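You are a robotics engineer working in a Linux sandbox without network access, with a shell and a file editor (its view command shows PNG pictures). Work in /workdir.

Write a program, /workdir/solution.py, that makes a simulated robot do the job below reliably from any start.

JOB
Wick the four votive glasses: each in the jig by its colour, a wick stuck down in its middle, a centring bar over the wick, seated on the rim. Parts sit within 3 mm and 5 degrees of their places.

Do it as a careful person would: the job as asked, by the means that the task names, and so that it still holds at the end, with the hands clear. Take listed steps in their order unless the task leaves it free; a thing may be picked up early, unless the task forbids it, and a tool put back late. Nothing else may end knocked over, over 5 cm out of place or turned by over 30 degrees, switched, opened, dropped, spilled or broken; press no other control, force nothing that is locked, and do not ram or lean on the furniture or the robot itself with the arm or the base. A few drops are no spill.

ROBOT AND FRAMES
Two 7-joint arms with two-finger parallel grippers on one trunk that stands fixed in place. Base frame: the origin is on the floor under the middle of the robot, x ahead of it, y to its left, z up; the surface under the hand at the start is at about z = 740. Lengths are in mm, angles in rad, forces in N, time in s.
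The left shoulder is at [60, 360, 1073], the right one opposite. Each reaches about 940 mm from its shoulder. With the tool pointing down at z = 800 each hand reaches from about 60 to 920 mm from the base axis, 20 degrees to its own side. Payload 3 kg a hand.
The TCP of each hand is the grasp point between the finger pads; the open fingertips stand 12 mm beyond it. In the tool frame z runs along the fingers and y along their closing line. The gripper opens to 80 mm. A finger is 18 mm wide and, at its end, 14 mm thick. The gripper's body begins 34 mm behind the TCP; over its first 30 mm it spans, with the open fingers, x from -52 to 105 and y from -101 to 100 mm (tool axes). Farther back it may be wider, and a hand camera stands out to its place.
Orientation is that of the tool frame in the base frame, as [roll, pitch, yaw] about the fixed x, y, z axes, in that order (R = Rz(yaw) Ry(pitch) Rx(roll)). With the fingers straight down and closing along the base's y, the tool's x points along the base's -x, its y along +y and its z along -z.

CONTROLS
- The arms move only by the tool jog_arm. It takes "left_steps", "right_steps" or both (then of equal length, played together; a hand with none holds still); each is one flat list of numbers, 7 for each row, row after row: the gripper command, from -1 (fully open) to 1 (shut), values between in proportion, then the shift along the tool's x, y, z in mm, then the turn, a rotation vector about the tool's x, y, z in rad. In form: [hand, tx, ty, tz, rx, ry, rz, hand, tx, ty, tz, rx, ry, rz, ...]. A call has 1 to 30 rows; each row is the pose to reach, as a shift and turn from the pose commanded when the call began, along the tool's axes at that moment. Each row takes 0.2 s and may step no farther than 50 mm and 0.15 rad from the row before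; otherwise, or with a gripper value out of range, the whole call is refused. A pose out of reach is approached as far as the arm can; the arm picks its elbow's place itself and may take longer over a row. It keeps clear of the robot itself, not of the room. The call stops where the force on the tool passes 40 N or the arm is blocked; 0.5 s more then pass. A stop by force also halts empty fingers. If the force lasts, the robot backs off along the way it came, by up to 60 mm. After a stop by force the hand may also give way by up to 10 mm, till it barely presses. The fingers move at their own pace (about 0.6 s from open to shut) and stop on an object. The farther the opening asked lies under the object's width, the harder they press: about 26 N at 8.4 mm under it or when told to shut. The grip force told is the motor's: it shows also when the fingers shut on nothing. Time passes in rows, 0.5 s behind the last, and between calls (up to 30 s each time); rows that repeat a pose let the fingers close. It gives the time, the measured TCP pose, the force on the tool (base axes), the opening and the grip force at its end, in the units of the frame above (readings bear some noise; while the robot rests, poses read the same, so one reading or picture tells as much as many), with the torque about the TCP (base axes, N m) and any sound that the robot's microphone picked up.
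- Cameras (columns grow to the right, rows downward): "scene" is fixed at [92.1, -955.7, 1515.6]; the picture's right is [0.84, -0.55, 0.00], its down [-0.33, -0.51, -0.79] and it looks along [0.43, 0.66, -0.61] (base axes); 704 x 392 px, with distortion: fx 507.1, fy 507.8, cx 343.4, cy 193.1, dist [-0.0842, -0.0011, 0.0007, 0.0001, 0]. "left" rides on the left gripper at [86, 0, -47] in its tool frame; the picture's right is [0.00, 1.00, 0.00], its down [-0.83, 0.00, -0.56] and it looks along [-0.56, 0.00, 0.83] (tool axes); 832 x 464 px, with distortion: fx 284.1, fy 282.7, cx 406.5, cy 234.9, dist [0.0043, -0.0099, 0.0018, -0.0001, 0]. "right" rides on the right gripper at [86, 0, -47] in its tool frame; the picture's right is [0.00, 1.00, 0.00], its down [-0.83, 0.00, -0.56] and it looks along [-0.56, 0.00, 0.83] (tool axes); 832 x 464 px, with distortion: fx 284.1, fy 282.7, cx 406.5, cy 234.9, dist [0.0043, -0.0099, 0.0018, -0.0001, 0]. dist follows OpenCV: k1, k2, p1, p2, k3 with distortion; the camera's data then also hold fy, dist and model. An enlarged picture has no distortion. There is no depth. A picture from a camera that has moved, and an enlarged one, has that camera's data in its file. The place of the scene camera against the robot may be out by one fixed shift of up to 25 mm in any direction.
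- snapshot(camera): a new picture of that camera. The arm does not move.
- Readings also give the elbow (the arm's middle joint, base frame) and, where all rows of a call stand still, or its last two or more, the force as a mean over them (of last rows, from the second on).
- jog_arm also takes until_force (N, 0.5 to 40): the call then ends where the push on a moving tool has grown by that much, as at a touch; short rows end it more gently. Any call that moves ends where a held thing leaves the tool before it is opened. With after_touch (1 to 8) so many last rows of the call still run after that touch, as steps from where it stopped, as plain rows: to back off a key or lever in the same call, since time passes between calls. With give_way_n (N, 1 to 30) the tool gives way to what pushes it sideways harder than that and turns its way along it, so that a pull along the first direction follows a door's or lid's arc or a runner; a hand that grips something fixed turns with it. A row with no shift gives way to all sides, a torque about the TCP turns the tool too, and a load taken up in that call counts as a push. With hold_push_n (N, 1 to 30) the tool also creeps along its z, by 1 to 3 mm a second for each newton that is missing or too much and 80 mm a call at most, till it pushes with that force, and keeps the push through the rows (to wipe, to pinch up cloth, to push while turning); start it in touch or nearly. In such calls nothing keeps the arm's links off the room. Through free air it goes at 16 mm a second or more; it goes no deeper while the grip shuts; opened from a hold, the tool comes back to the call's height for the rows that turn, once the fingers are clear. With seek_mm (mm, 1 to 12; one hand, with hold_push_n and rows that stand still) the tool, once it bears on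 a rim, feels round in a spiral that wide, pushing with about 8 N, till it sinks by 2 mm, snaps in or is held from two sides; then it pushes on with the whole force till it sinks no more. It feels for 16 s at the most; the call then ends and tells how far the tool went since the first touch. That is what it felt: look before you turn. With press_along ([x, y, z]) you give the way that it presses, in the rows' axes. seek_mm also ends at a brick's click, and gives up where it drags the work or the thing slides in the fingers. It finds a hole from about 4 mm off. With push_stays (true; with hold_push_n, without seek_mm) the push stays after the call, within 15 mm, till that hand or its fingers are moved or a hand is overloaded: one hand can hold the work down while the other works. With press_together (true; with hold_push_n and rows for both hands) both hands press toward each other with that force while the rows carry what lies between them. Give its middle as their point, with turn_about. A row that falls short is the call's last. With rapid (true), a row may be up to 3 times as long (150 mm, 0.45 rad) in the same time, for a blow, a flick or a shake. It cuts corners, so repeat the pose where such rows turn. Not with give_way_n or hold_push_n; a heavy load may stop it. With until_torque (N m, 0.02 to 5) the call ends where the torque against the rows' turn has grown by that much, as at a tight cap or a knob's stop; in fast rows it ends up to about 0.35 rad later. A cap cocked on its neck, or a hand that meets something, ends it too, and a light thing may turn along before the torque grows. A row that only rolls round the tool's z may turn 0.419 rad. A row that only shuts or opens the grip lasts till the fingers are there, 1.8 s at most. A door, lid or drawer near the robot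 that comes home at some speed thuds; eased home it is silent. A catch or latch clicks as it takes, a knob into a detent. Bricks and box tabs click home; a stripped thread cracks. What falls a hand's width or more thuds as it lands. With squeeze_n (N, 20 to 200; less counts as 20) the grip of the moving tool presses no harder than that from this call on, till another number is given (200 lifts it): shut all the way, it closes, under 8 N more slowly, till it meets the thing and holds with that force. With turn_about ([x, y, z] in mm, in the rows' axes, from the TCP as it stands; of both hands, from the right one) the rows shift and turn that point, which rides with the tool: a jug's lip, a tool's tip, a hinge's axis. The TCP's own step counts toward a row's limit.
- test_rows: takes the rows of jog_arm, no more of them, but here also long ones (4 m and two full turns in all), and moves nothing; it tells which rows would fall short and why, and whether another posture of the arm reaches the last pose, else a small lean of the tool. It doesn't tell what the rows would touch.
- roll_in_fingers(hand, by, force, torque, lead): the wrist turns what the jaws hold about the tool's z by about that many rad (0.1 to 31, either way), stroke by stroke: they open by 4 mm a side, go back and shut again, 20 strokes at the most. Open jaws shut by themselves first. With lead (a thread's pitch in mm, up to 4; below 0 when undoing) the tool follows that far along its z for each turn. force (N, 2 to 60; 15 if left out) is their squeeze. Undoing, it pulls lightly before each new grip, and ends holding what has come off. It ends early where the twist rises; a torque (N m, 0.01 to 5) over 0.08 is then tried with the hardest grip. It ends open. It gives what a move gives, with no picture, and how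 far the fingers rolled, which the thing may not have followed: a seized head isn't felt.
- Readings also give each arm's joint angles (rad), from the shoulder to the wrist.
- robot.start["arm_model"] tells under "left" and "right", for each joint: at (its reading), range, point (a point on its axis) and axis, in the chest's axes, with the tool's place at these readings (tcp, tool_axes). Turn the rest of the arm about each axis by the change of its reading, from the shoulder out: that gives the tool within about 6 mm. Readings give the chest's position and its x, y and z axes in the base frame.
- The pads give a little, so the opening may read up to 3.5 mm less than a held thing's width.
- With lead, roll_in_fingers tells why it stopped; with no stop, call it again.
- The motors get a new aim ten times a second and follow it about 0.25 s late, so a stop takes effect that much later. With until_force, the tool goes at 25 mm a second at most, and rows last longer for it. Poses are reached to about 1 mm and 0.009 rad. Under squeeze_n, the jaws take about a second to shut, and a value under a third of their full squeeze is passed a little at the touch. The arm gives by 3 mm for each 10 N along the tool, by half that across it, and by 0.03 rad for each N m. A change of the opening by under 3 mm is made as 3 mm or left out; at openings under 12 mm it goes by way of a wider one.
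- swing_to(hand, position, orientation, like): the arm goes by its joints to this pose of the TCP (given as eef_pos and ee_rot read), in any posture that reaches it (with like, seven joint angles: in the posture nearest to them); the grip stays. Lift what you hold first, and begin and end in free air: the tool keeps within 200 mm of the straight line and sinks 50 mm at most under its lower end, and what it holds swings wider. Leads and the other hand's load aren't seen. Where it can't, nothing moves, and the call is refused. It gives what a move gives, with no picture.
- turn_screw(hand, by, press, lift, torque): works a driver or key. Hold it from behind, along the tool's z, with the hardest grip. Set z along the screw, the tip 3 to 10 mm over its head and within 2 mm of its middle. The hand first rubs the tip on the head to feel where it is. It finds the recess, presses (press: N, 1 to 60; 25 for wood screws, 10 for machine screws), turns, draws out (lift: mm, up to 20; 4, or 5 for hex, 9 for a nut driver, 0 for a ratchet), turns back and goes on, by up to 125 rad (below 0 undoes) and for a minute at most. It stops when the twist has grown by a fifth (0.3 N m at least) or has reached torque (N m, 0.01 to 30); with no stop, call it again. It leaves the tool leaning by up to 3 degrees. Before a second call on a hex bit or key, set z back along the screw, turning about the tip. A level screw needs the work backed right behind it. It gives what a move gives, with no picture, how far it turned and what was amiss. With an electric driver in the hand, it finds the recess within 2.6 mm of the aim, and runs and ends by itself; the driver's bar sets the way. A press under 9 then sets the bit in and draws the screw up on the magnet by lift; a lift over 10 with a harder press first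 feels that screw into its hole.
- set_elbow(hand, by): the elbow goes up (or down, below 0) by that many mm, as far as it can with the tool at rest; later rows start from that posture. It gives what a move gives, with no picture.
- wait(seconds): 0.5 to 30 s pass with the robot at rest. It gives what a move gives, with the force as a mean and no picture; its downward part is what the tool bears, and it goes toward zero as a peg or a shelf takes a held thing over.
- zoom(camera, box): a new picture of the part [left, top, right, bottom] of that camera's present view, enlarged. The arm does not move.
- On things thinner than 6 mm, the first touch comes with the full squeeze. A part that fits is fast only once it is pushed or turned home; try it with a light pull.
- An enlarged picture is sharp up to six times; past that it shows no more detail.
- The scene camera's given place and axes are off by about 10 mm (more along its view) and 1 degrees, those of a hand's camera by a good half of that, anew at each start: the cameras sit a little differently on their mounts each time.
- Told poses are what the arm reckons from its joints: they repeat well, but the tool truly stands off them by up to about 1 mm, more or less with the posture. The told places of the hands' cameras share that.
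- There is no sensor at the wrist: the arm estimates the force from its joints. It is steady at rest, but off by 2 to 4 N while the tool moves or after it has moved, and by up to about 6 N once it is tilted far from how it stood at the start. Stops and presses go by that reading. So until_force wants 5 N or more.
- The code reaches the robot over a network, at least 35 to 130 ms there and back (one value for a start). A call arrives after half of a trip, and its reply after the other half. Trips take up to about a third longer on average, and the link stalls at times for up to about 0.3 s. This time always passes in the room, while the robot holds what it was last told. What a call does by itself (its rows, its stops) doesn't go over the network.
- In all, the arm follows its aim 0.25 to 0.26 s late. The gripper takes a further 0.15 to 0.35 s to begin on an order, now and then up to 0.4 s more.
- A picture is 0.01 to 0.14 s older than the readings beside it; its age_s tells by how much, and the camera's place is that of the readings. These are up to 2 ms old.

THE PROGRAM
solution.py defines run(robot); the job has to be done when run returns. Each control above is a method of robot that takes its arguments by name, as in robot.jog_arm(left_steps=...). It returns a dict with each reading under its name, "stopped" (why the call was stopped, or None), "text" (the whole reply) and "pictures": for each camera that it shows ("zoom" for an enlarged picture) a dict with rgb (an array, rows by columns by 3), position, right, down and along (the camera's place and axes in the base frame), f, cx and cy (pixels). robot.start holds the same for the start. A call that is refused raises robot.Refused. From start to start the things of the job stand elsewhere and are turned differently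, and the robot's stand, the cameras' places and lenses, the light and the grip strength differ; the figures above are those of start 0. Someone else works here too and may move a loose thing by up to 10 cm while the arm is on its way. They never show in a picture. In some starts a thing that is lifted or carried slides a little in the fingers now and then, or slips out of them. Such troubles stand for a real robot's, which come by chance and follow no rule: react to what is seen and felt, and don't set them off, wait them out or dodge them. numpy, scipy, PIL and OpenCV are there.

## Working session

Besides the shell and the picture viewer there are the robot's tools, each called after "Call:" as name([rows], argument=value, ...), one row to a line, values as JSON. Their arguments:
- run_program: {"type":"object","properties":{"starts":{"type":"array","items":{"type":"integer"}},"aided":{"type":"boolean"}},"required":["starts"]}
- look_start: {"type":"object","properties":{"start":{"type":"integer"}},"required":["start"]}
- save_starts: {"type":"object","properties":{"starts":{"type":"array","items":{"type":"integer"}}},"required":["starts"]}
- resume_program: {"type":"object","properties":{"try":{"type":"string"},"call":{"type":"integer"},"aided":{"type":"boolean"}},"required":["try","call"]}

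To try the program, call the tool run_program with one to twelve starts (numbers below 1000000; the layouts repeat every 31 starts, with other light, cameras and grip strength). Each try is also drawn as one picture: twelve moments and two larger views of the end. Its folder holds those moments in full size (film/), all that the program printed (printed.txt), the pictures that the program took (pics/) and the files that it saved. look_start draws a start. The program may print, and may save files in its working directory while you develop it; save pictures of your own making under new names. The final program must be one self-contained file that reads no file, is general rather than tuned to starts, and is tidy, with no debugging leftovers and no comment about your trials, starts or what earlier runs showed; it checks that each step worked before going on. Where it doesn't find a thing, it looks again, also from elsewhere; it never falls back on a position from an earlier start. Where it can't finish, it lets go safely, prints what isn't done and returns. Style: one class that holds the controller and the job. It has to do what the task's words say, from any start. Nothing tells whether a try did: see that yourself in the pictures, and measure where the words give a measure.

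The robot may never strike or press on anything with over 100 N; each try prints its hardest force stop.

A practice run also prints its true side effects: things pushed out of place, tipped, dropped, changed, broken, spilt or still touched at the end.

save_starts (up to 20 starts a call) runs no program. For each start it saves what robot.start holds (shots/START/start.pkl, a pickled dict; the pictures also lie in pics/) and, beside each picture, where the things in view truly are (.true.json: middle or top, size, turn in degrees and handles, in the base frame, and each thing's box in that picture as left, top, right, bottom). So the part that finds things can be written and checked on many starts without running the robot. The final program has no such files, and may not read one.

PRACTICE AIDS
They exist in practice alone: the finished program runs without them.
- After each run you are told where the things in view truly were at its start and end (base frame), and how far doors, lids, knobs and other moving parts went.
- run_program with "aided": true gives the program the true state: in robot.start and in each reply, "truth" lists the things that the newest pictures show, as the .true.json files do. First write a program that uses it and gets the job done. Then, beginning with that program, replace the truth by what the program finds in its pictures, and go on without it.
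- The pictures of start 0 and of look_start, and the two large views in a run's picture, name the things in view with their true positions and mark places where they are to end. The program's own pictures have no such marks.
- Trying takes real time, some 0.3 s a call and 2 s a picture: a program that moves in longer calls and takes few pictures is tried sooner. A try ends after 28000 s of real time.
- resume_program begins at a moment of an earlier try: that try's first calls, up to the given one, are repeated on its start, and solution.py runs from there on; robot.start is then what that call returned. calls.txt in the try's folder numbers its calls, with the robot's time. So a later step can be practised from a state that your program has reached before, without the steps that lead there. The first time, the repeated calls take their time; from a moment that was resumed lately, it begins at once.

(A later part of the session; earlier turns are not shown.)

```bash
cd /workdir && tail -c +28500 src/p4.py; cat src/dbg.py; cat build.sh; ls dev; ls; ls runs 2>/dev/null | tail
```

```text
(self, pockets):
        """Press a wick's tab onto the middle of a glass's floor, or shift one that is off it."""
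        hand, pocket = "right", pockets[-1]
        arm, glass = self.arms[hand], pocket.parts["glass"]
        floor, depth = GLASS_FLOOR * UP, GLASS_HEIGHT - GLASS_FLOOR
        if "wick" in pocket.parts:
            self.pick_again(hand, pocket, "wick")
            self.add_move(hand, raised(self.pose(hand), 8))
            self.aim(hand, glass.p + floor, 8)
        else:
            self.take_easiest("wick")
            pose = self.best_setting(hand, glass.p + floor, [glass])
            if pose is None:
                self.set_aside(hand)
                return
            self.travel(hand, raised(pose, depth + 20))
            view = self.look(hand, [glass.p + GLASS_HEIGHT * UP, arm.p - 35 * UP], 34)
            if not self.sight_rim(view, glass):
                raise Setback(f"the {pocket.colour} glass is not in its pocket")
            self.sight_held(view, arm.held)
            pose = self.aim(hand, glass.p + floor, depth + 12)
            self.add_move(hand, raised(pose, 12), 12.0)
        self.go(hand)
        self.set_wick_down(hand, pocket)

    def set_wick_down(self, hand, pocket):
        glass = pocket.parts["glass"]
        unloaded = self.reading[f"{hand}_contact_force"][2]
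        if not self.lower(hand, 24, 5.5):
            raise Setback("the wick did not come down on the floor of the glass")
        pressed = any(self.press(hand, WICK_PRESS, 7) - unloaded > WICK_PRESS - 4 for _ in range(3))
        wick = pocket.parts["wick"] = self.let_go(hand, 48)
        view = self.look(hand, [glass.p + GLASS_HEIGHT * UP, wick.p + WICK_HEIGHT * UP], 30)
        self.sight_rim(view, glass)
        end = fit([view], wick_end_outline, standing(glass.p + GLASS_FLOOR * UP), (14, 14), (0.5, 0.5))
        if end.support < 0.5:
            self.forget(wick)
            raise Setback(f"no wick stands in the {pocket.colour} glass", glass.p)
        wick.p = end.p
        pocket.stage += bool(pressed and np.linalg.norm(end.x) < 2.4)

    def bring_bars_near(self):
        """Bars that can only be reached with a slanting hand are laid nearer to the jig."""
        for bar in [t for t in self.loose if t.kind == "bar"]:
            grasp = self.best_grasp("right", bar, self.loose)
            if grasp and not suits_laying(grasp.width, grasp.pose) and self.best_grasp("right", bar):
                self.pick("right", bar)
                self.set_aside("right")

    def lay_bar(self, pockets):
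        """Thread a bar over a wick and seat it on the rim, or right one that lies askew."""
        hand, pocket = "right", pockets[-1]
        arm, glass, wick = self.arms[hand], pocket.parts["glass"], pocket.parts["wick"]
        rest, square = (GLASS_HEIGHT - BAR_BOSS) * UP, heading(self.jig.R)
        if "bar" in pocket.parts:
            self.pick_again(hand, pocket, "bar")
            self.add_move(hand, raised(self.pose(hand), 8))
            yaw = self.pose(hand)[3]
            pose = self.poses_to_set(hand, glass.p + rest, [yaw + wrap(square - yaw, np.pi)])[0]
            self.add_move(hand, raised(pose, 8), 5.0)
            self.go(hand)
        else:
            self.take_easiest("bar")
            pose = self.best_setting(hand, glass.p + rest, [glass, wick], square)
            if pose is None or not suits_laying(arm.held.width, pose):
                self.set_aside(hand)
                return
            depth = GLASS_FLOOR + WICK_HEIGHT - rest[2]
            self.travel(hand, raised(pose, depth + 14))
            self.sight_held(self.look(hand, [glass.p + rest, arm.p], 38), arm.held)
            pose = self.aim(hand, glass.p + rest, depth + 8, 7.0)
            if self.lower(hand, depth, 7.0, 5.0) and arm.p[2] > pose[2] + 15:
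                raise Setback("the wick did not pass through the bar")
        seated = any(self.press(hand, BAR_PRESS, 7) > BAR_PRESS / 2 for _ in range(3))
        if not seated or abs(self.measured(hand)[1][2] - pose[2]) > 8:
            raise Setback("the bar did not come down on the rim")
        bar = pocket.parts["bar"] = self.let_go(hand, 54)
        bar.p[2] = glass.p[2] + rest[2]
        pocket.stage += self.bar_sits(self.look(hand, [bar.p, wick.p + WICK_HEIGHT * UP], 42), pocket)

    def bar_sits(self, view, pocket):
        glass, bar = pocket.parts["glass"], pocket.parts["bar"]
        self.sight_rim(view, glass, bridged_rim_outline)
        return bool(self.sight(view, bar, 5) and np.linalg.norm((bar.p - glass.p)[:2]) < 2.2
                    and abs(wrap(heading(bar.R) - heading(self.jig.R), np.pi)) < 0.06)

    def inspect(self):
        """Withdraw the hand and check all four from above."""
        seats = np.array([self.seat_of(pocket, self.jig) for pocket in self.pockets])
        self.travel("right", (*(seats.mean(0) + (-40, -40, 230)), 0, 0, 0))
        view = self.look("right", seats + GLASS_HEIGHT * UP, 45)
        for pocket in self.pockets:
            if pocket.stage == len(STAGES) and not self.bar_sits(view, pocket):
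                pocket.stage -= 1

    # ------------------------------------------------------------ the whole

    def withdraw(self):
        """Lift both hands clear of the work, and put down what they hold."""
        for hand, arm in self.arms.items():
            arm.rows = []
            if arm.p[2] < TABLE_Z + 130:
                self.add_move(hand, raised(self.pose(hand), 40), 15.0)
                self.go(hand)
            if arm.held:
                self.set_aside(hand)

    def recover(self, setback):
        self.withdraw()
        if setback.near is not None:
            self.search(setback.near)
        self.survey()

    def advance(self):
        """Take the next step: all the glasses first, then the wicks, then the bars."""
        stage = min(pocket.stage for pocket in self.pockets)
        waiting = [pocket for pocket in self.pockets if pocket.stage == stage]
        step = (self.seat_glass, self.stick_wick, self.lay_bar)[stage]
        if step == self.stick_wick and len(waiting) == len(self.pockets):
            self.bring_bars_near()
        step(waiting)
        if self.done():
            self.inspect()

    def done(self):
        return all(pocket.stage == len(STAGES) for pocket in self.pockets)

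    def work(self):
        self.find_fixtures()
        self.survey()
        self.board = board_under([t.p for t in self.loose if t.kind == "wick"])
        setbacks, last = [], None
        for _ in range(40):
            try:
                if last:
                    self.recover(last)
                    last = None
                if self.done():
                    return
                self.advance()
            except Setback as setback:
                last = setback
                setbacks.append(str(setback))
                if setbacks.count(str(setback)) > 3 or len(setbacks) > 10:
                    raise
                print(f"Trying again: {setback}.")
        raise Setback("too many steps had to be repeated")

    def run(self):
        try:
            self.work()
        except Setback as setback:
            print(f"Giving up: {setback}.")
            try:
                self.withdraw()
            except Setback as another:
                print(f"Could not withdraw: {another}.")
        if not self.pockets:
            print("Nothing of the job is done.")
        elif self.done():
            print("All four glasses are wicked.")
        for pocket in self.pockets:
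            if pocket.stage < len(STAGES):
                print(f"Not done at the {pocket.colour} pocket: {', '.join(STAGES[pocket.stage:])}.")


def run(robot):
    VotiveJob(robot).run()


# ---- development wrapper (not part of the final program)
import pickle as _pk, time as _time, traceback as _tb
np.set_printoptions(precision=2, suppress=True, linewidth=250)
_S = Record(log=None, calls=0, t=0, views=[], job=None, truth=None, t0=_time.time(), limit=1e9)
def _log(*a):
    print(f"[{_S.calls} {_S.t:.1f}s r{_time.time() - _S.t0:.0f}]", *a, file=_S.log, flush=True)
class _Proxy:
    def __init__(s, r): s._r = r; s.start = r.start; s.Refused = r.Refused
    def __getattr__(s, n):
        def f(**kw):
            _S.calls += 1
            if _time.time() - _S.t0 > _S.limit: raise KeyboardInterrupt('real-time guard')
            r = getattr(s._r, n)(**kw)
            _S.t = r.get('time_s', _S.t)
            if n in ('snapshot', 'zoom'): _S.truth = r.get('truth')
            else:
                x = [l for l in r['text'].split('\n') if not l.startswith(('left_', 'right_', 'chest', 'time', 'right joints', 'left joints'))]
                h = 'left' if 'left_steps' in kw else 'right'
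                o = {k: v for k, v in kw.items() if not k.endswith(('steps', 'along'))}
                _log('  jog', h, len(kw.get(h + '_steps', [])) // 7, o or '', r.get(h + '_eef_pos'), 'F', r.get(h + '_contact_force'), 'w', r.get(h + '_gripper_width'), r.get(h + '_gripper_force'), 'q', np.array(r.get(h + '_joint angles')), *[('TOUCH' if 'as much as was asked' in l else 'MSG ' + l) for l in x])
            return r
        return f
_mv = make_view
def make_view(picture, camera, opening):
    v = _mv(picture, camera, opening); v.n = _S.calls
    _S.views.append(dict(n=_S.calls, pic={k: x for k, x in picture.items() if k != 'rgb'}, offset=camera.offset, mount=camera.mount.copy(), table=getattr(camera, 'table', None), opening=opening, truth=_S.truth,
        hand=[h for h in HANDS if _S.job.arms[h].camera is camera][0], held={h: a.held and dict(vars(a.held)) for h, a in _S.job.arms.items()}))
    v.truth = _S.truth
    return v
def _true(v, kind, R, p):
    T = [t for t in (getattr(v, 'truth', None) or []) if kind in t['name']]
    if not T: return ''
    c = p + R[:, 2] * {'glass': 31, 'wick': 46, 'bar': 8}[kind]
    t = min(T, key=lambda t: np.linalg.norm(c - t['centre']))
    return f"ERR {c - t['centre']} truetilt {t['tilt']}" + (f" dyaw {np.degrees(wrap(heading(R) - np.radians(t['yaw']), np.pi)):.1f}" if kind == 'bar' else '')
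_fit = fit
def fit(views, shape, frame, spans, steps, *a, **k):
    import sys
    r = _fit(views, shape, frame, spans, steps, *a, **k)
    who = sys._getframe(1).f_code.co_name
    if not who.startswith('find'):
        n = shape.__name__.split('_')[0]; kind = {'rim': 'glass', 'tab': 'wick', 'pinched': 'wick'}.get(n, n)
        _log(' fit', who, n, 'x', r.x, 'p', r.p, 'tilt %.1f yaw %.1f' % (np.degrees(np.arccos(min(1, r.R[2, 2]))), np.degrees(heading(r.R))), 'sup %.2f' % r.support, _true(views[0], kind, r.R, r.p) if kind in ('glass', 'wick', 'bar') else '')
    return r
_cal = calibrate
def calibrate(s):
    r = _cal(s); m = s[0][0].camera.mount
    _log('calib', [len(j.dots) for _, j in s], m[:3], np.degrees(m[3:]), 'jig', r.p, '%.2f' % np.degrees(heading(r.R)), 'sup %.2f' % r.support); return r
def _d(x):
    if isinstance(x, Record): return f"{getattr(x, 'colour', '') or ''}{getattr(x, 'kind', '')}{getattr(x, 'p', '')}" if not hasattr(x, 'image') else 'view'
    if isinstance(x, (list, tuple)): return '[' + ' '.join(map(_d, x)) + ']'
    return str(x)
def _wrap(n):
    f = getattr(VotiveJob, n)
    def g(self, *a, **k):
        _log('>', n, *map(_d, a))
        try: r = f(self, *a, **k)
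        except Setback as e:
            if not hasattr(e, 'seen'): _log('SETBACK', n, e); e.seen = 1
            raise
        if n == 'survey': _log('found', *[f"{_d(t)}{'' if t.R[2,2]>.9 else 'LYING'}{getattr(t,'merit',0):.2f}" for t in sorted(self.loose, key=lambda t: t.kind)])
        if n == 'pick': _log('picked', self.pose(a[0]), 'held', self.arms[a[0]].held.p, 'w', self.width(a[0]))
        return r
    setattr(VotiveJob, n, g)
for _n in 'survey search pick pick_again set_aside seat_glass stick_wick lay_bar recover let_go inspect'.split():
    if hasattr(VotiveJob, _n): _wrap(_n)
_trk = VotiveJob.track
def _track(self, hand, asked):
    R, p = self.measured(hand)
    _S.inno.append(np.r_[_S.calls, p - asked[:3], Rotation.from_matrix(R @ tool_axes(asked).T).as_rotvec(), bool(self.reading['stopped']), posture(self.arms[hand], asked[None]).roll[0] - self.reading[hand + '_joint angles'][6], posture(self.arms[hand], asked[None]).spare[0]])
    _trk(self, hand, asked)
VotiveJob.track = _track
def run(robot):
    if 'truth' in robot.start:   # dry practice with aid: wicks go back to the board, since a wick in a glass makes the simulator crawl
        _S.limit = 2400
        _pick, _bg = VotiveJob.pick, VotiveJob.best_grasp
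        def pick(s, h, t):
            _pick(s, h, t); _S.origin = t.p.copy(); _S.oyaw = s.pose(h)[3]
        def down(s, h, pocket):
            s.add_move(h, raised(s.pose(h), 66), 14.0); s.go(h)
            s.set_aside(h); s.loose[-1].used = True
            pocket.parts['wick'] = Record(kind='ghost', colour=None, R=np.eye(3), p=pocket.parts['glass'].p + GLASS_FLOOR * UP)
            pocket.stage += 1
        VotiveJob.pick, VotiveJob.set_wick_down = pick, down
        VotiveJob.best_grasp = lambda s, h, t, *a: None if getattr(t, 'used', 0) else _bg(s, h, t, *a)
    _S.log = open('log.txt', 'w'); _S.inno = []; t0 = _time.time(); c0 = _time.process_time(); _log('clock', _time.strftime('%H:%M:%S'))
    try:
        _S.job = VotiveJob(_Proxy(robot)); _S.job.run()
    except Exception:
        _log(_tb.format_exc()); raise
    finally:
        j = _S.job
        _log('END', sum(len(k.parts) for k in j.pockets), 'real %.0f cpu %.0f' % (_time.time() - t0, _time.process_time() - c0))
        _pk.dump(dict(views=_S.views, inno=np.array(_S.inno), jig=j.jig and (j.jig.R, j.jig.p), leaflet=j.leaflet and (j.leaflet.R, j.leaflet.p), mounts={h: a.camera.mount for h, a in j.arms.items()}, tables={h: getattr(a.camera, 'table', None) for h, a in j.arms.items()},
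                 parts=[{n: (t.R, t.p) for n, t in k.parts.items()} for k in j.pockets]), open('dbg.pkl', 'wb'))
#!/bin/bash
cd /workdir; cat src/p1.py src/p2.py src/p3.py src/p4.py > solution.py
[ "$1" = final ] || cat src/dbg.py >> solution.py
python3 -c "import solution"
base.py
col.py
core0.py
ed.py
j0.py
j1.py
leaf.png
lf.py
m_left_0.jpg
m_left_12.jpg
m_left_24.jpg
m_right_0.jpg
m_right_12.jpg
m_right_24.jpg
m_scene_0.jpg
m_scene_12.jpg
m_scene_24.jpg
mont.py
moved.py
odd.py
off.py
p4_old.py
p4_v2.py
sb.sh
sol_012.py
t.jpg
t1.py
t_one.py
t_plan.py
t_reach.py
t_start.py
tile.py
timing.py
build.sh
dev
pics
runs
shots
solution.py
src
start0
019_start312
019_start313
019_start314
019_start318
019_start319
019_start320
019_start321
019_start323
019_start336
019_start339
```

```bash
cd /workdir && cat dev/off.py dev/ed.py dev/sb.sh dev/odd.py
```

```text
import sys,os,glob,pickle,json,time
os.chdir('/workdir')
for k in '1234': exec(open(f'src/p{k}.py').read())
np.set_printoptions(precision=2,suppress=True,linewidth=200)
class Run:
    def __init__(s,name,start='*'):
        s.dir=glob.glob(f'runs/{int(name):03d}_start{start}')[0]
        s.d=pickle.load(open(s.dir+'/dbg.pkl','rb'))
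        files=sorted([f for f in glob.glob(s.dir+'/pics/*.png') if not os.path.basename(f).startswith('000')],key=lambda f:int(os.path.basename(f).split('_')[0]))
        files=files[len(files)-len(s.d['views']):]
        s.v={v['n']:dict(v,file=f) for v,f in zip(s.d['views'],files)}
    def view(s,n):
        m=s.v[n]; pic=dict(m['pic'],rgb=cv2.imread(m['file'])[...,::-1].copy())
        cam=Record(offset=m['offset'],mount=s.d['mounts'][m['hand']].copy(),table=s.d['tables'][m['hand']])
        v=make_view(pic,cam,m['opening']); v.rgb=pic['rgb']; v.truth=m['truth']; v.hand=m['hand']
        v.held=m['held'][m['hand']] and Record(**m['held'][m['hand']]); v.file=m['file']
        return v
def draw(v,items,img=None):
    img=v.rgb[...,::-1].copy() if img is None else img
    for k,(shape,R,p) in enumerate(items):
        px,_=image_outline(v,outline_in(v,shape,R,p),R,p)
        for q in px: cv2.circle(img,(int(q[0]*16),int(q[1]*16)),14,[(0,0,255),(255,0,0),(0,255,0),(0,255,255)][k%4],-1,cv2.LINE_AA,4)
    return img
def sub(path, *pairs):
    s=open(path).read()
    for a,b in zip(pairs[::2],pairs[1::2]):
        assert s.count(a)==1,(s.count(a),a)
        s=s.replace(a,b)
    open(path,'w').write(s)
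#!/bin/bash
# sb.sh run start pattern before after
grep -m1 -B${4:-8} -A${5:-8} "SETBACK.*$3" runs/0$1_start$2/log.txt | grep -v found | sed 's/ q \[[^]]*\]//; s/  */ /g' | cut -c1-${6:-170}; echo
import sys,re,glob,numpy as np
for f in sorted(glob.glob(f'/workdir/runs/{int(sys.argv[1]):03d}_*/log.txt')):
    s=f.split('start')[1].split('/')[0]; T=open(f).read()
    print(s,'press',T.count("{'hold_push_n': 12}"),'seek',T.count('seek_mm'),'again',T.count('> pick_again'),'barpress',T.count("11.0}"),'aside',T.count('> set_aside'),'msg',len(re.findall('MSG (?!the \w+ tool went|stopped in row . \(\w+ hand\): it sank)',T)))
    for l in T.split('\n'):
        m=re.search(r'sight_held (\w+) x \[(.*?)\].*sup ([\d.]+)( ERR \[(.*?)\] truetilt (\d+))?',l)
        if not m: continue
        x=np.array(m[2].split(),float); e=np.array(m[5].split(),float) if m[5] else np.zeros(3)
        if abs(x[[0,1,3]]).max()>1.6 or abs(x[2])>0.03 or abs(e).max()>1.7 or float(m[3])<0.5: print('   ',re.sub(' +',' ',l)[:170])
```

Call:
run_program(starts=[400,401,402,403,404,405,406,407,408,409,410,411], aided=true)

```text
start 400: the program ran to its end; ended at 318 s after 203 calls; force stops 0; side effects: none; picture: runs/020_start400/film.png
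truly, at the start (base frame, mm): green votive glass middle [671.0, 211.0, 771.0], turned -166.0 degrees; votive wick middle [609.0, -354.0, 790.0], turned -73.0 degrees; centring bar middle [523.0, -401.0, 748.0], turned 132.0 degrees; pink votive glass middle [437.0, 106.0, 771.0], turned 53.0 degrees; votive wick middle [660.0, -338.0, 790.0], turned -73.0 degrees; centring bar middle [645.0, -511.0, 748.0], turned -99.0 degrees; blue votive glass middle [480.0, 271.0, 771.0], turned -116.0 degrees; votive wick middle [712.0, -322.0, 790.0], turned -73.0 degrees; centring bar middle [777.0, -510.0, 748.0], turned -98.0 degrees; yellow votive glass middle [738.0, -45.0, 771.0], turned -2.0 degrees; votive wick middle [764.0, -306.0, 790.0], turned -73.0 degrees; centring bar middle [825.0, -382.0, 748.0], turned 90.0 degrees; release board middle [685.0, -330.0, 742.0], turned -73.0 degrees; leaflet middle [949.0, -76.0, 873.0], turned -87.0 degrees
truly, at the end (base frame, mm): green votive glass middle [621.0, 23.0, 779.0], turned 174.0 degrees; votive wick middle [483.0, 16.0, 786.0], turned -33.0 degrees; centring bar middle [621.0, 23.0, 814.0], turned 180.0 degrees; pink votive glass middle [620.0, -61.0, 779.0], turned 33.0 degrees; votive wick middle [483.0, -83.0, 786.0], turned -44.0 degrees; centring bar middle [620.0, -61.0, 814.0], turned 180.0 degrees; blue votive glass middle [621.0, -145.0, 779.0], turned -146.0 degrees; votive wick middle [483.0, -184.0, 786.0], turned -53.0 degrees; centring bar middle [621.0, -145.0, 814.0], turned 180.0 degrees; yellow votive glass middle [621.0, -229.0, 779.0], turned -12.0 degrees; votive wick middle [484.0, -284.0, 786.0], turned -64.0 degrees; centring bar middle [620.0, -229.0, 814.0], turned 0.0 degrees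; release board middle [684.0, -329.0, 742.0], turned -73.0 degrees; leaflet middle [949.0, -76.0, 873.0], turned -87.0 degrees
All four glasses are wicked.

start 401: the program ran to its end; ended at 351 s after 230 calls; force stops 0; side effects: none; picture: runs/020_start401/film.png
truly, at the start (base frame, mm): green votive glass middle [762.0, 145.0, 771.0], turned -155.0 degrees; votive wick middle [630.0, -401.0, 790.0], turned -96.0 degrees; centring bar middle [592.0, -503.0, 748.0], turned 31.0 degrees; pink votive glass middle [498.0, -19.0, 771.0], turned -55.0 degrees; votive wick middle [684.0, -407.0, 790.0], turned -96.0 degrees; centring bar middle [669.0, -566.0, 748.0], turned -69.0 degrees; blue votive glass middle [763.0, 243.0, 771.0], turned -86.0 degrees; votive wick middle [738.0, -412.0, 790.0], turned -96.0 degrees; centring bar middle [859.0, -483.0, 748.0], turned -77.0 degrees; yellow votive glass middle [769.0, 41.0, 771.0], turned 2.0 degrees; votive wick middle [791.0, -418.0, 790.0], turned -96.0 degrees; centring bar middle [780.0, -638.0, 748.0], turned -14.0 degrees
truly, at the end (base frame, mm): green votive glass middle [671.0, -27.0, 779.0], turned -165.0 degrees; votive wick middle [534.0, -33.0, 786.0], turned -59.0 degrees; centring bar middle [671.0, -26.0, 814.0], turned 0.0 degrees; pink votive glass middle [671.0, -111.0, 779.0], turned -55.0 degrees; votive wick middle [533.0, -133.0, 786.0], turned -69.0 degrees; centring bar middle [671.0, -196.0, 814.0], turned 0.0 degrees; blue votive glass middle [671.0, -195.0, 779.0], turned -136.0 degrees; votive wick middle [533.0, -233.0, 786.0], turned -79.0 degrees; centring bar middle [670.0, -279.0, 814.0], turned 0.0 degrees; yellow votive glass middle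 [671.0, -279.0, 779.0], turned -38.0 degrees; votive wick middle [513.0, -334.0, 786.0], turned -88.0 degrees; centring bar middle [671.0, -111.0, 814.0], turned 0.0 degrees; release board middle [710.0, -408.0, 742.0], turned -96.0 degrees; leaflet middle [991.0, -165.0, 873.0], turned -84.0 degrees
All four glasses are wicked.

start 402: the program ran to its end; ended at 331 s after 224 calls; force stops 0; side effects: none; picture: runs/020_start402/film.png
truly, at the start (base frame, mm): green votive glass middle [695.0, 102.0, 771.0], turned 136.0 degrees; votive wick middle [696.0, -468.0, 790.0], turned -84.0 degrees; centring bar middle [574.0, -455.0, 748.0], turned 170.0 degrees; pink votive glass middle [432.0, -113.0, 771.0], turned 112.0 degrees; votive wick middle [750.0, -463.0, 790.0], turned -84.0 degrees; centring bar middle [533.0, -603.0, 748.0], turned -82.0 degrees; blue votive glass middle [594.0, 189.0, 771.0], turned -131.0 degrees; votive wick middle [803.0, -457.0, 790.0], turned -84.0 degrees; centring bar middle [630.0, -548.0, 748.0], turned -92.0 degrees; yellow votive glass middle [705.0, -54.0, 771.0], turned 77.0 degrees; votive wick middle [857.0, -451.0, 790.0], turned -84.0 degrees; centring bar middle [720.0, -583.0, 748.0], turned 174.0 degrees; leaflet middle [908.0, -151.0, 873.0], turned -74.0 degrees; release board middle [776.0, -460.0, 742.0], turned -84.0 degrees
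truly, at the end (base frame, mm): green votive glass middle [621.0, -77.0, 779.0], turned 125.0 degrees; votive wick middle [483.0, -83.0, 786.0], turned -45.0 degrees; centring bar middle [621.0, -329.0, 814.0], turned 180.0 degrees; pink votive glass middle [620.0, -161.0, 779.0], turned 122.0 degrees; votive wick middle [482.0, -183.0, 786.0], turned -55.0 degrees; centring bar middle [620.0, -160.0, 814.0], turned 0.0 degrees; blue votive glass middle [621.0, -245.0, 779.0], turned 179.0 degrees; votive wick middle [483.0, -283.0, 786.0], turned -65.0 degrees; centring bar middle [621.0, -246.0, 814.0], turned 180.0 degrees; yellow votive glass middle [621.0, -329.0, 779.0], turned 44.0 degrees; votive wick middle [484.0, -383.0, 786.0], turned -35.0 degrees; centring bar middle [621.0, -77.0, 814.0], turned 180.0 degrees; leaflet middle [908.0, -151.0, 873.0], turned -74.0 degrees; release board middle [775.0, -460.0, 742.0], turned -84.0 degrees
Trying again: a glass is no longer where it was seen.
All four glasses are wicked.

start 403: the program ran to its end; ended at 369 s after 239 calls; force stops 0; side effects: none; picture: runs/020_start403/film.png
truly, at the start (base frame, mm): green votive glass middle [735.0, 197.0, 771.0], turned 124.0 degrees; votive wick middle [611.0, -497.0, 790.0], turned -85.0 degrees; centring bar middle [513.0, -551.0, 748.0], turned 163.0 degrees; pink votive glass middle [381.0, -34.0, 771.0], turned 179.0 degrees; votive wick middle [665.0, -492.0, 790.0], turned -85.0 degrees; centring bar middle [606.0, -615.0, 748.0], turned 128.0 degrees; blue votive glass middle [500.0, 79.0, 771.0], turned 16.0 degrees; votive wick middle [718.0, -488.0, 790.0], turned -85.0 degrees; centring bar middle [782.0, -607.0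, 748.0], turned -122.0 degrees; yellow votive glass middle [757.0, 45.0, 771.0], turned 43.0 degrees; votive wick middle [772.0, -483.0, 790.0], turned -85.0 degrees; centring bar middle [782.0, -680.0, 748.0], turned -159.0 degrees
truly, at the end (base frame, mm): green votive glass middle [621.0, -127.0, 779.0], turned 94.0 degrees; votive wick middle [484.0, -133.0, 786.0], turned -34.0 degrees; centring bar middle [620.0, -128.0, 814.0], turned -180.0 degrees; pink votive glass middle [621.0, -211.0, 779.0], turned 150.0 degrees; votive wick middle [484.0, -233.0, 786.0], turned -66.0 degrees; centring bar middle [621.0, -210.0, 814.0], turned -180.0 degrees; blue votive glass middle [621.0, -295.0, 779.0], turned -14.0 degrees; votive wick middle [483.0, -333.0, 786.0], turned -77.0 degrees; centring bar middle [621.0, -295.0, 814.0], turned -180.0 degrees; yellow votive glass middle [621.0, -379.0, 779.0], turned 23.0 degrees; votive wick middle [483.0, -433.0, 786.0], turned -86.0 degrees; centring bar middle [621.0, -379.0, 814.0], turned -179.0 degrees; release board middle [690.0, -490.0, 742.0], turned -85.0 degrees; leaflet middle [927.0, -329.0, 873.0], turned -92.0 degrees
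All four glasses are wicked.

start 404: the program ran to its end; ended at 330 s after 220 calls; force stops 0; side effects: none; picture: runs/020_start404/film.png
truly, at the start (base frame, mm): green votive glass middle [549.0, 232.0, 771.0], turned 51.0 degrees; votive wick middle [579.0, -472.0, 790.0], turned -73.0 degrees; centring bar middle [679.0, -700.0, 748.0], turned 73.0 degrees; pink votive glass middle [525.0, 29.0, 771.0], turned -106.0 degrees; votive wick middle [631.0, -456.0, 790.0], turned -73.0 degrees; centring bar middle [643.0, -613.0, 748.0], turned -57.0 degrees; blue votive glass middle [524.0, 129.0, 771.0], turned 72.0 degrees; votive wick middle [682.0, -440.0, 790.0], turned -73.0 degrees; centring bar middle [820.0, -518.0, 748.0], turned -74.0 degrees; yellow votive glass middle [697.0, 75.0, 771.0], turned 55.0 degrees; votive wick middle [734.0, -425.0, 790.0], turned -73.0 degrees; centring bar middle [764.0, -648.0, 748.0], turned 71.0 degrees; leaflet middle [912.0, -118.0, 873.0], turned -103.0 degrees; release board middle [656.0, -448.0, 742.0], turned -73.0 degrees
truly, at the end (base frame, mm): green votive glass middle [621.0, -77.0, 779.0], turned 20.0 degrees; votive wick middle [484.0, -84.0, 786.0], turned -32.0 degrees; centring bar middle [620.0, -160.0, 814.0], turned 0.0 degrees; pink votive glass middle [620.0, -161.0, 779.0], turned -126.0 degrees; votive wick middle [482.0, -184.0, 786.0], turned -41.0 degrees; centring bar middle [621.0, -77.0, 814.0], turned 0.0 degrees; blue votive glass middle [621.0, -245.0, 779.0], turned 22.0 degrees; votive wick middle [483.0, -284.0, 786.0], turned -52.0 degrees; centring bar middle [621.0, -330.0, 814.0], turned 0.0 degrees; yellow votive glass middle [621.0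, -329.0, 779.0], turned 25.0 degrees; votive wick middle [483.0, -384.0, 786.0], turned -72.0 degrees; centring bar middle [621.0, -246.0, 814.0], turned 0.0 degrees; release board middle [656.0, -449.0, 742.0], turned -73.0 degrees; leaflet middle [912.0, -118.0, 873.0], turned -103.0 degrees
All four glasses are wicked.

start 405: the program ran to its end; ended at 148 s after 104 calls; force stops 0; side effects: none; picture: runs/020_start405/film.png
truly, at the start (base frame, mm): green votive glass middle [775.0, 129.0, 771.0], turned -122.0 degrees; votive wick middle [501.0, -450.0, 790.0], turned -119.0 degrees; centring bar middle [445.0, -645.0, 748.0], turned -92.0 degrees; pink votive glass middle [508.0, -106.0, 771.0], turned 47.0 degrees; votive wick middle [548.0, -476.0, 790.0], turned -119.0 degrees; centring bar middle [628.0, -637.0, 748.0], turned -12.0 degrees; blue votive glass middle [524.0, 2.0, 771.0], turned 166.0 degrees; votive wick middle [596.0, -503.0, 790.0], turned -119.0 degrees; centring bar middle [707.0, -647.0, 748.0], turned -92.0 degrees; yellow votive glass middle [756.0, -54.0, 771.0], turned 69.0 degrees; votive wick middle [643.0, -529.0, 790.0], turned -119.0 degrees; centring bar middle [790.0, -563.0, 748.0], turned -166.0 degrees; release board middle [571.0, -489.0, 742.0], turned -119.0 degrees; leaflet middle [932.0, -297.0, 873.0], turned -83.0 degrees
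truly, at the end (base frame, mm): green votive glass middle [814.0, 81.0, 771.0], turned -123.0 degrees; votive wick middle [501.0, -450.0, 790.0], turned -119.0 degrees; centring bar middle [445.0, -645.0, 748.0], turned -92.0 degrees; pink votive glass middle [621.0, -211.0, 779.0], turned 27.0 degrees; votive wick middle [548.0, -476.0, 790.0], turned -119.0 degrees; centring bar middle [628.0, -637.0, 748.0], turned -12.0 degrees; blue votive glass middle [621.0, -295.0, 779.0], turned 137.0 degrees; votive wick middle [596.0, -503.0, 790.0], turned -119.0 degrees; centring bar middle [707.0, -647.0, 748.0], turned -92.0 degrees; yellow votive glass middle [620.0, -379.0, 779.0], turned 59.0 degrees; votive wick middle [643.0, -529.0, 790.0], turned -119.0 degrees; centring bar middle [790.0, -563.0, 748.0], turned -166.0 degrees; release board middle [571.0, -489.0, 742.0], turned -119.0 degrees; leaflet middle [932.0, -297.0, 873.0], turned -83.0 degrees
Trying again: a glass is no longer where it was seen.
Trying again: a glass is no longer where it was seen.
Trying again: a glass is no longer where it was seen.
Giving up: a glass is no longer where it was seen.
Not done at the yellow pocket: wick stuck down, bar on the rim.
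Not done at the blue pocket: wick stuck down, bar on the rim.
Not done at the pink pocket: wick stuck down, bar on the rim.
Not done at the green pocket: glass in the jig, wick stuck down, bar on the rim.

start 406: the program ran to its end; ended at 355 s after 236 calls; force stops 0; side effects: none; picture: runs/020_start406/film.png
truly, at the start (base frame, mm): green votive glass middle [652.0, 290.0, 771.0], turned 54.0 degrees; votive wick middle [539.0, -403.0, 790.0], turned -91.0 degrees; centring bar middle [563.0, -485.0, 748.0], turned 151.0 degrees; pink votive glass middle [547.0, 53.0, 771.0], turned -77.0 degrees; votive wick middle [593.0, -403.0, 790.0], turned -91.0 degrees; centring bar middle [615.0, -575.0, 748.0], turned -86.0 degrees; blue votive glass middle [569.0, 196.0, 771.0], turned 178.0 degrees; votive wick middle [647.0, -404.0, 790.0], turned -91.0 degrees; centring bar middle [664.0, -529.0, 748.0], turned 105.0 degrees; yellow votive glass middle [710.0, 166.0, 771.0], turned -66.0 degrees; votive wick middle [701.0, -405.0, 790.0], turned -91.0 degrees; centring bar middle [779.0, -490.0, 748.0], turned -169.0 degrees; leaflet middle [951.0, -94.0, 873.0], turned -92.0 degrees; release board middle [619.0, -404.0, 742.0], turned -91.0 degrees
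truly, at the end (base frame, mm): green votive glass middle [671.0, -27.0, 779.0], turned 24.0 degrees; votive wick middle [532.0, -34.0, 786.0], turned -58.0 degrees; centring bar middle [670.0, -27.0, 814.0], turned -180.0 degrees; pink votive glass middle [671.0, -111.0, 779.0], turned -87.0 degrees; votive wick middle [533.0, -134.0, 786.0], turned -68.0 degrees; centring bar middle [671.0, -195.0, 814.0], turned 0.0 degrees; blue votive glass middle [671.0, -195.0, 779.0], turned 128.0 degrees; votive wick middle [533.0, -233.0, 786.0], turned -78.0 degrees; centring bar middle [670.0, -278.0, 814.0], turned 180.0 degrees; yellow votive glass middle [670.0, -278.0, 779.0], turned -116.0 degrees; votive wick middle [473.0, -293.0, 786.0], turned -75.0 degrees; centring bar middle [670.0, -111.0, 814.0], turned -180.0 degrees; release board middle [619.0, -404.0, 742.0], turned -91.0 degrees; leaflet middle [951.0, -94.0, 873.0], turned -92.0 degrees
Trying again: a glass slipped out of the fingers.
All four glasses are wicked.

start 407: the program ran to its end; ended at 466 s after 307 calls; force stops 0; side effects: none; picture: runs/020_start407/film.png
truly, at the start (base frame, mm): green votive glass middle [705.0, 182.0, 771.0], turned 27.0 degrees; votive wick middle [754.0, -333.0, 790.0], turned -98.0 degrees; centring bar middle [511.0, -403.0, 748.0], turned 114.0 degrees; pink votive glass middle [545.0, 61.0, 771.0], turned -148.0 degrees; votive wick middle [808.0, -340.0, 790.0], turned -98.0 degrees; centring bar middle [603.0, -446.0, 748.0], turned -83.0 degrees; blue votive glass middle [457.0, 200.0, 771.0], turned 112.0 degrees; votive wick middle [861.0, -348.0, 790.0], turned -98.0 degrees; centring bar middle [645.0, -410.0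, 748.0], turned -86.0 degrees; yellow votive glass middle [826.0, -7.0, 771.0], turned -165.0 degrees; votive wick middle [914.0, -355.0, 790.0], turned -98.0 degrees; centring bar middle [792.0, -459.0, 748.0], turned -108.0 degrees; release board middle [833.0, -344.0, 742.0], turned -98.0 degrees
truly, at the end (base frame, mm): green votive glass middle [671.0, -27.0, 779.0], turned 7.0 degrees; votive wick middle [473.0, -194.0, 786.0], turned -77.0 degrees; centring bar middle [671.0, -112.0, 814.0], turned 180.0 degrees; pink votive glass middle [671.0, -111.0, 779.0], turned -158.0 degrees; votive wick middle [533.0, -135.0, 786.0], turned -77.0 degrees; centring bar middle [671.0, -279.0, 814.0], turned 180.0 degrees; blue votive glass middle [671.0, -195.0, 779.0], turned 63.0 degrees; votive wick middle [861.0, -348.0, 790.0], turned -98.0 degrees; centring bar middle [671.0, -195.0, 814.0], turned 179.0 degrees; yellow votive glass middle [671.0, -279.0, 779.0], turned -106.0 degrees; votive wick middle [914.0, -355.0, 790.0], turned -98.0 degrees; centring bar middle [671.0, -27.0, 814.0], turned 180.0 degrees; release board middle [833.0, -344.0, 742.0], turned -98.0 degrees; leaflet middle [972.0, -16.0, 873.0], turned -90.0 degrees
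Trying again: no wick was found within reach.
All four glasses are wicked.

start 408: the program ran to its end; ended at 353 s after 236 calls; force stops 0; side effects: none; picture: runs/020_start408/film.png
truly, at the start (base frame, mm): green votive glass middle [866.0, 156.0, 771.0], turned 119.0 degrees; votive wick middle [562.0, -418.0, 790.0], turned -83.0 degrees; centring bar middle [533.0, -478.0, 748.0], turned 94.0 degrees; pink votive glass middle [571.0, 137.0, 771.0], turned 102.0 degrees; votive wick middle [616.0, -411.0, 790.0], turned -83.0 degrees; centring bar middle [578.0, -571.0, 748.0], turned -61.0 degrees; blue votive glass middle [455.0, 189.0, 771.0], turned -90.0 degrees; votive wick middle [670.0, -405.0, 790.0], turned -83.0 degrees; centring bar middle [745.0, -463.0, 748.0], turned 21.0 degrees; yellow votive glass middle [687.0, 136.0, 771.0], turned -131.0 degrees; votive wick middle [723.0, -398.0, 790.0], turned -83.0 degrees; centring bar middle [824.0, -548.0, 748.0], turned 56.0 degrees; leaflet middle [863.0, -129.0, 873.0], turned -86.0 degrees; release board middle [642.0, -408.0, 742.0], turned -83.0 degrees
truly, at the end (base frame, mm): green votive glass middle [621.0, -27.0, 779.0], turned 109.0 degrees; votive wick middle [484.0, -33.0, 786.0], turned -34.0 degrees; centring bar middle [621.0, -111.0, 814.0], turned -1.0 degrees; pink votive glass middle [621.0, -111.0, 779.0], turned 82.0 degrees; votive wick middle [483.0, -135.0, 786.0], turned -44.0 degrees; centring bar middle [621.0, -26.0, 814.0], turned -1.0 degrees; blue votive glass middle [621.0, -195.0, 779.0], turned -140.0 degrees; votive wick middle [483.0, -234.0, 786.0], turned -64.0 degrees; centring bar middle [621.0, -279.0, 814.0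], turned 0.0 degrees; yellow votive glass middle [620.0, -279.0, 779.0], turned 169.0 degrees; votive wick middle [463.0, -334.0, 786.0], turned -74.0 degrees; centring bar middle [621.0, -195.0, 814.0], turned -1.0 degrees; leaflet middle [863.0, -129.0, 873.0], turned -86.0 degrees; release board middle [642.0, -408.0, 742.0], turned -83.0 degrees
Trying again: a glass is no longer where it was seen.
All four glasses are wicked.

start 409: the program ran to its end; ended at 357 s after 230 calls; force stops 0; side effects: none; picture: runs/020_start409/film.png
truly, at the start (base frame, mm): green votive glass middle [675.0, 212.0, 771.0], turned 166.0 degrees; votive wick middle [472.0, -434.0, 790.0], turned -122.0 degrees; centring bar middle [479.0, -721.0, 748.0], turned -158.0 degrees; pink votive glass middle [579.0, 72.0, 771.0], turned 21.0 degrees; votive wick middle [518.0, -463.0, 790.0], turned -122.0 degrees; centring bar middle [612.0, -688.0, 748.0], turned -114.0 degrees; blue votive glass middle [539.0, 173.0, 771.0], turned 49.0 degrees; votive wick middle [564.0, -491.0, 790.0], turned -122.0 degrees; centring bar middle [682.0, -627.0, 748.0], turned 99.0 degrees; yellow votive glass middle [605.0, -16.0, 771.0], turned -179.0 degrees; votive wick middle [610.0, -520.0, 790.0], turned -122.0 degrees; centring bar middle [869.0, -598.0, 748.0], turned -111.0 degrees; leaflet middle [857.0, -187.0, 873.0], turned -81.0 degrees; release board middle [540.0, -477.0, 742.0], turned -122.0 degrees
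truly, at the end (base frame, mm): green votive glass middle [621.0, -127.0, 779.0], turned 136.0 degrees; votive wick middle [483.0, -134.0, 786.0], turned -79.0 degrees; centring bar middle [621.0, -127.0, 814.0], turned -180.0 degrees; pink votive glass middle [621.0, -211.0, 779.0], turned -8.0 degrees; votive wick middle [482.0, -233.0, 786.0], turned -91.0 degrees; centring bar middle [621.0, -295.0, 814.0], turned -180.0 degrees; blue votive glass middle [621.0, -295.0, 779.0], turned -1.0 degrees; votive wick middle [443.0, -314.0, 786.0], turned -87.0 degrees; centring bar middle [621.0, -379.0, 814.0], turned 180.0 degrees; yellow votive glass middle [621.0, -379.0, 779.0], turned 151.0 degrees; votive wick middle [403.0, -193.0, 786.0], turned -77.0 degrees; centring bar middle [620.0, -211.0, 814.0], turned 0.0 degrees; release board middle [540.0, -476.0, 742.0], turned -122.0 degrees; leaflet middle [857.0, -187.0, 873.0], turned -81.0 degrees
All four glasses are wicked.

start 410: the program ran to its end; ended at 365 s after 232 calls; force stops 0; side effects: none; picture: runs/020_start410/film.png
truly, at the start (base frame, mm): green votive glass middle [708.0, 162.0, 771.0], turned -22.0 degrees; votive wick middle [630.0, -436.0, 790.0], turned -89.0 degrees; centring bar middle [633.0, -709.0, 748.0], turned -176.0 degrees; pink votive glass middle [530.0, 69.0, 771.0], turned -86.0 degrees; votive wick middle [684.0, -435.0, 790.0], turned -89.0 degrees; centring bar middle [584.0, -533.0, 748.0], turned -121.0 degrees; blue votive glass middle [546.0, 240.0, 771.0], turned 177.0 degrees; votive wick middle [738.0, -434.0, 790.0], turned -89.0 degrees; centring bar middle [627.0, -631.0, 748.0], turned -128.0 degrees; yellow votive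 glass middle [710.0, 36.0, 771.0], turned 72.0 degrees; votive wick middle [792.0, -433.0, 790.0], turned -89.0 degrees; centring bar middle [898.0, -571.0, 748.0], turned 164.0 degrees
truly, at the end (base frame, mm): green votive glass middle [621.0, -77.0, 779.0], turned -52.0 degrees; votive wick middle [483.0, -84.0, 786.0], turned -51.0 degrees; centring bar middle [621.0, -77.0, 814.0], turned -180.0 degrees; pink votive glass middle [621.0, -161.0, 779.0], turned -96.0 degrees; votive wick middle [483.0, -184.0, 786.0], turned -61.0 degrees; centring bar middle [621.0, -161.0, 814.0], turned 180.0 degrees; blue votive glass middle [621.0, -245.0, 779.0], turned 117.0 degrees; votive wick middle [483.0, -284.0, 786.0], turned -72.0 degrees; centring bar middle [621.0, -246.0, 814.0], turned -180.0 degrees; yellow votive glass middle [621.0, -329.0, 779.0], turned 51.0 degrees; votive wick middle [483.0, -384.0, 786.0], turned -91.0 degrees; centring bar middle [621.0, -329.0, 814.0], turned 0.0 degrees; release board middle [710.0, -435.0, 742.0], turned -89.0 degrees; leaflet middle [885.0, -110.0, 873.0], turned -85.0 degrees
All four glasses are wicked.

start 411: the program ran to its end; ended at 387 s after 243 calls; force stops 0; side effects: none; picture: runs/020_start411/film.png
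truly, at the start (base frame, mm): green votive glass middle [734.0, 219.0, 771.0], turned 39.0 degrees; votive wick middle [616.0, -488.0, 790.0], turned -65.0 degrees; centring bar middle [590.0, -671.0, 748.0], turned 115.0 degrees; pink votive glass middle [552.0, -81.0, 771.0], turned -144.0 degrees; votive wick middle [665.0, -466.0, 790.0], turned -65.0 degrees; centring bar middle [699.0, -618.0, 748.0], turned -67.0 degrees; blue votive glass middle [611.0, 211.0, 771.0], turned 54.0 degrees; votive wick middle [714.0, -443.0, 790.0], turned -65.0 degrees; centring bar middle [767.0, -613.0, 748.0], turned -59.0 degrees; yellow votive glass middle [808.0, 32.0, 771.0], turned 5.0 degrees; votive wick middle [763.0, -420.0, 790.0], turned -65.0 degrees; centring bar middle [858.0, -507.0, 748.0], turned -102.0 degrees; release board middle [688.0, -455.0, 742.0], turned -65.0 degrees; leaflet middle [1001.0, -141.0, 873.0], turned -99.0 degrees
truly, at the end (base frame, mm): green votive glass middle [721.0, -77.0, 779.0], turned 9.0 degrees; votive wick middle [582.0, -84.0, 786.0], turned -17.0 degrees; centring bar middle [721.0, -77.0, 814.0], turned 180.0 degrees; pink votive glass middle [721.0, -161.0, 779.0], turned -163.0 degrees; votive wick middle [583.0, -184.0, 786.0], turned -31.0 degrees; centring bar middle [721.0, -161.0, 814.0], turned 0.0 degrees; blue votive glass middle [721.0, -245.0, 779.0], turned 14.0 degrees; votive wick middle [583.0, -284.0, 786.0], turned -41.0 degrees; centring bar middle [721.0, -245.0, 814.0], turned 0.0 degrees; yellow votive glass middle [721.0, -329.0, 779.0], turned 5.0 degrees; votive wick middle [564.0, -385.0, 786.0], turned -52.0 degrees; centring bar middle [721.0, -330.0, 814.0], turned 180.0 degrees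; release board middle [688.0, -453.0, 742.0], turned -66.0 degrees; leaflet middle [1001.0, -141.0, 873.0], turned -99.0 degrees
All four glasses are wicked.
```

```bash
cd /workdir; grep -v "  jog" runs/020_start405/log.txt | tail -32 | cut -c1-420; echo; grep -v "  jog" runs/020_start407/log.txt | grep -n -i "found\|SETBACK\|> pick\|calib" | cut -c1-520
```

```text
[71 104.9s r144] > let_go right 55
[74 107.2s r148]  fit sight_rim rim x [0.1  0.54] p [ 620.38 -294.52  748.  ] tilt 0.0 yaw 0.0 sup 0.95 ERR [-0.62  0.48  0.  ] truetilt 0
[74 107.2s r148] > seat_glass [yellow green]
[74 107.2s r148] > pick right yellowglass[754.   -53.35 740.  ]
[77 110.6s r152]  fit sight glass x [ 1.64 -0.63] p [755.64 -53.98 740.  ] tilt 0.0 yaw 0.0 sup 0.97 ERR [-0.36  0.02  0.  ] truetilt 0
[79 114.8s r156] picked [755.68 -53.77 788.38   0.7    0.    -0.  ] held [ 0.36 -0.   48.5 ] w 53.6
[82 118.6s r164]  fit seat_glass jig x [-0.38  0.48] p [ 611.79 -252.82  740.  ] tilt 0.0 yaw 0.1 sup 0.79 
[82 118.6s r164]  fit sight_held glass x [-0.15 -0.28  0.    0.32] p [ 619.38 -379.29  779.65] tilt 0.7 yaw 30.2 sup 0.89 ERR [-1.25 -0.19  0.65] truetilt 1
[82 118.6s r164]  fit sight_held glass x [-0.14 -0.29  0.    0.31] p [ 619.39 -379.29  779.66] tilt 0.7 yaw 30.2 sup 0.89 ERR [-1.25 -0.2   0.66] truetilt 1
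[85 123.5s r172] > let_go right 55
[88 126.6s r178]  fit sight_rim rim x [-0.1   0.31] p [ 619.97 -378.5   748.  ] tilt 0.0 yaw 0.0 sup 0.95 ERR [-0.03  0.5   0.  ] truetilt 0
[88 126.6s r178] > seat_glass [green]
[88 126.6s r178] > pick left greenglass[770.37 127.13 740.  ]
[93 135.4s r187]  fit sight glass x [0.18 4.93] p [770.55 132.05 740.  ] tilt 0.0 yaw 0.0 sup 0.07 ERR [-43.45  51.05   0.  ] truetilt 0
[93 135.4s r187] SETBACK pick a glass is no longer where it was seen
[93 135.4s r187] > recover a glass is no longer where it was seen
[94 136.7s r189] > search [770.37 127.13 740.  ]
[96 138.8s r192] > survey
[96 138.8s r192] found bar[ 627.47 -636.92  740.  ]2.17 bar[ 706.03 -646.59  740.  ]2.06 bar[ 444.02 -645.39  740.  ]1.89 bar[ 789.28 -563.06  740.  ]1.61 greenglass[830.67 119.13 740.  ]0.65 wick[ 594.34 -502.44  744.  ]2.37 wick[ 500.91 -450.04  744.  ]1.87 wick[ 547.07 -476.01  744.  ]1.87 wick[ 641.32 -528.86  744.  ]1.85
[96 138.8s r192] > seat_glass [green]
[96 138.8s r192] > pick left greenglass[830.67 119.13 740.  ]
[98 141.2s r195]  fit sight glass x [0.41 9.18] p [831.08 128.31 740.  ] tilt 0.0 yaw 0.0 sup 0.11 ERR [17.08 47.31  0.  ] truetilt 0
[98 141.2s r195] SETBACK pick a glass is no longer where it was seen
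[98 141.2s r195] > recover a glass is no longer where it was seen
[99 142.4s r196] > search [830.67 119.13 740.  ]
[101 144.6s r201] > survey
[101 144.6s r201] found bar[ 627.47 -636.92  740.  ]2.17 bar[ 706.03 -646.59  740.  ]2.06 bar[ 444.02 -645.39  740.  ]1.89 bar[ 789.28 -563.06  740.  ]1.61 greenglass[834.69 119.3  740.  ]0.64 wick[ 594.34 -502.44  744.  ]2.37 wick[ 500.91 -450.04  744.  ]1.87 wick[ 547.07 -476.01  744.  ]1.87 wick[ 641.32 -528.86  744.  ]1.85
[101 144.6s r201] > seat_glass [green]
[101 144.6s r201] > pick left greenglass[834.69 119.3  740.  ]
[103 146.9s r204]  fit sight glass x [2.28 5.36] p [836.97 124.67 740.  ] tilt 0.0 yaw 0.0 sup 0.12 ERR [22.97 43.67  0.  ] truetilt 0
[103 146.9s r204] SETBACK pick a glass is no longer where it was seen
[104 148.1s r205] END 3 real 205 cpu 11

2:[14 16.2s r24] calib [3, 4, 3] [-7.04 -3.37  1.88] [-0.44  0.04 -0.04] jig [ 663.28 -154.45  740.  ] -0.49 sup 0.93
3:[29 37.9s r50] calib [4, 4, 4] [ 0.99 -2.47  5.51] [ 0.08 -0.17  0.09] jig [ 662.94 -153.3   740.  ] -0.17 sup 0.91
5:[76 107.3s r140] found bar[ 511.85 -403.46  740.  ]2.64 bar[ 603.22 -447.73  740.  ]2.45 bar[ 645.2  -412.03  740.  ]2.41 bar[ 791.96 -462.    740.  ]2.17 pinkglass[545.51  61.02 740.  ]1.67 yellowglass[824.85  -7.56 740.  ]1.67 blueglass[458.22 199.83 740.  ]0.93 greenglass[704.94 181.34 740.  ]0.92 wick[ 808.78 -343.84  744.  ]5.64 wick[ 754.54 -335.32  744.  ]6.69
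7:[76 107.3s r140] > pick left pinkglass[545.51  61.02 740.  ]
16:[89 127.2s r169] > pick left blueglass[458.22 199.83 740.  ]
22:[99 143.2s r190] > pick right blueglass[453.1    5.17 740.  ]
31:[115 170.9s r222] > pick left greenglass[704.94 181.34 740.  ]
40:[130 194.8s r254] > pick right yellowglass[824.85  -7.56 740.  ]
48:[145 219.4s r288] > pick right bar[ 791.96 -462.    740.  ]
54:[156 239.9s r313] > pick right wick[ 754.54 -335.32  744.  ]
62:[171 263.5s r350] > pick right wick[ 808.78 -343.84  744.  ]
70:[185 283.7s r378] SETBACK stick_wick no wick was found within reach
71:[185 283.7s r378] > recover no wick was found within reach
74:[232 348.6s r461] found bar[ 511.85 -403.46  740.  ]2.64 bar[ 603.22 -447.73  740.  ]2.45 bar[ 645.2  -412.03  740.  ]2.41 bar[ 532.74 -294.8   740.  ]1.00 wick[ 531.02 -134.63  740.  ]5.57 wick[532.19 -36.35 740.  ]4.81
76:[232 348.6s r461] > pick right wick[532.19 -36.35 740.  ]
84:[245 371.8s r496] > pick right wick[ 531.02 -134.63  740.  ]
92:[257 389.6s r527] > pick right bar[ 532.74 -294.8   740.  ]
100:[269 406.6s r557] > pick right bar[ 511.85 -403.46  740.  ]
108:[281 425.5s r591] > pick right bar[ 645.2  -412.03  740.  ]
116:[293 445.0s r621] > pick right bar[ 603.22 -447.73  740.  ]
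```

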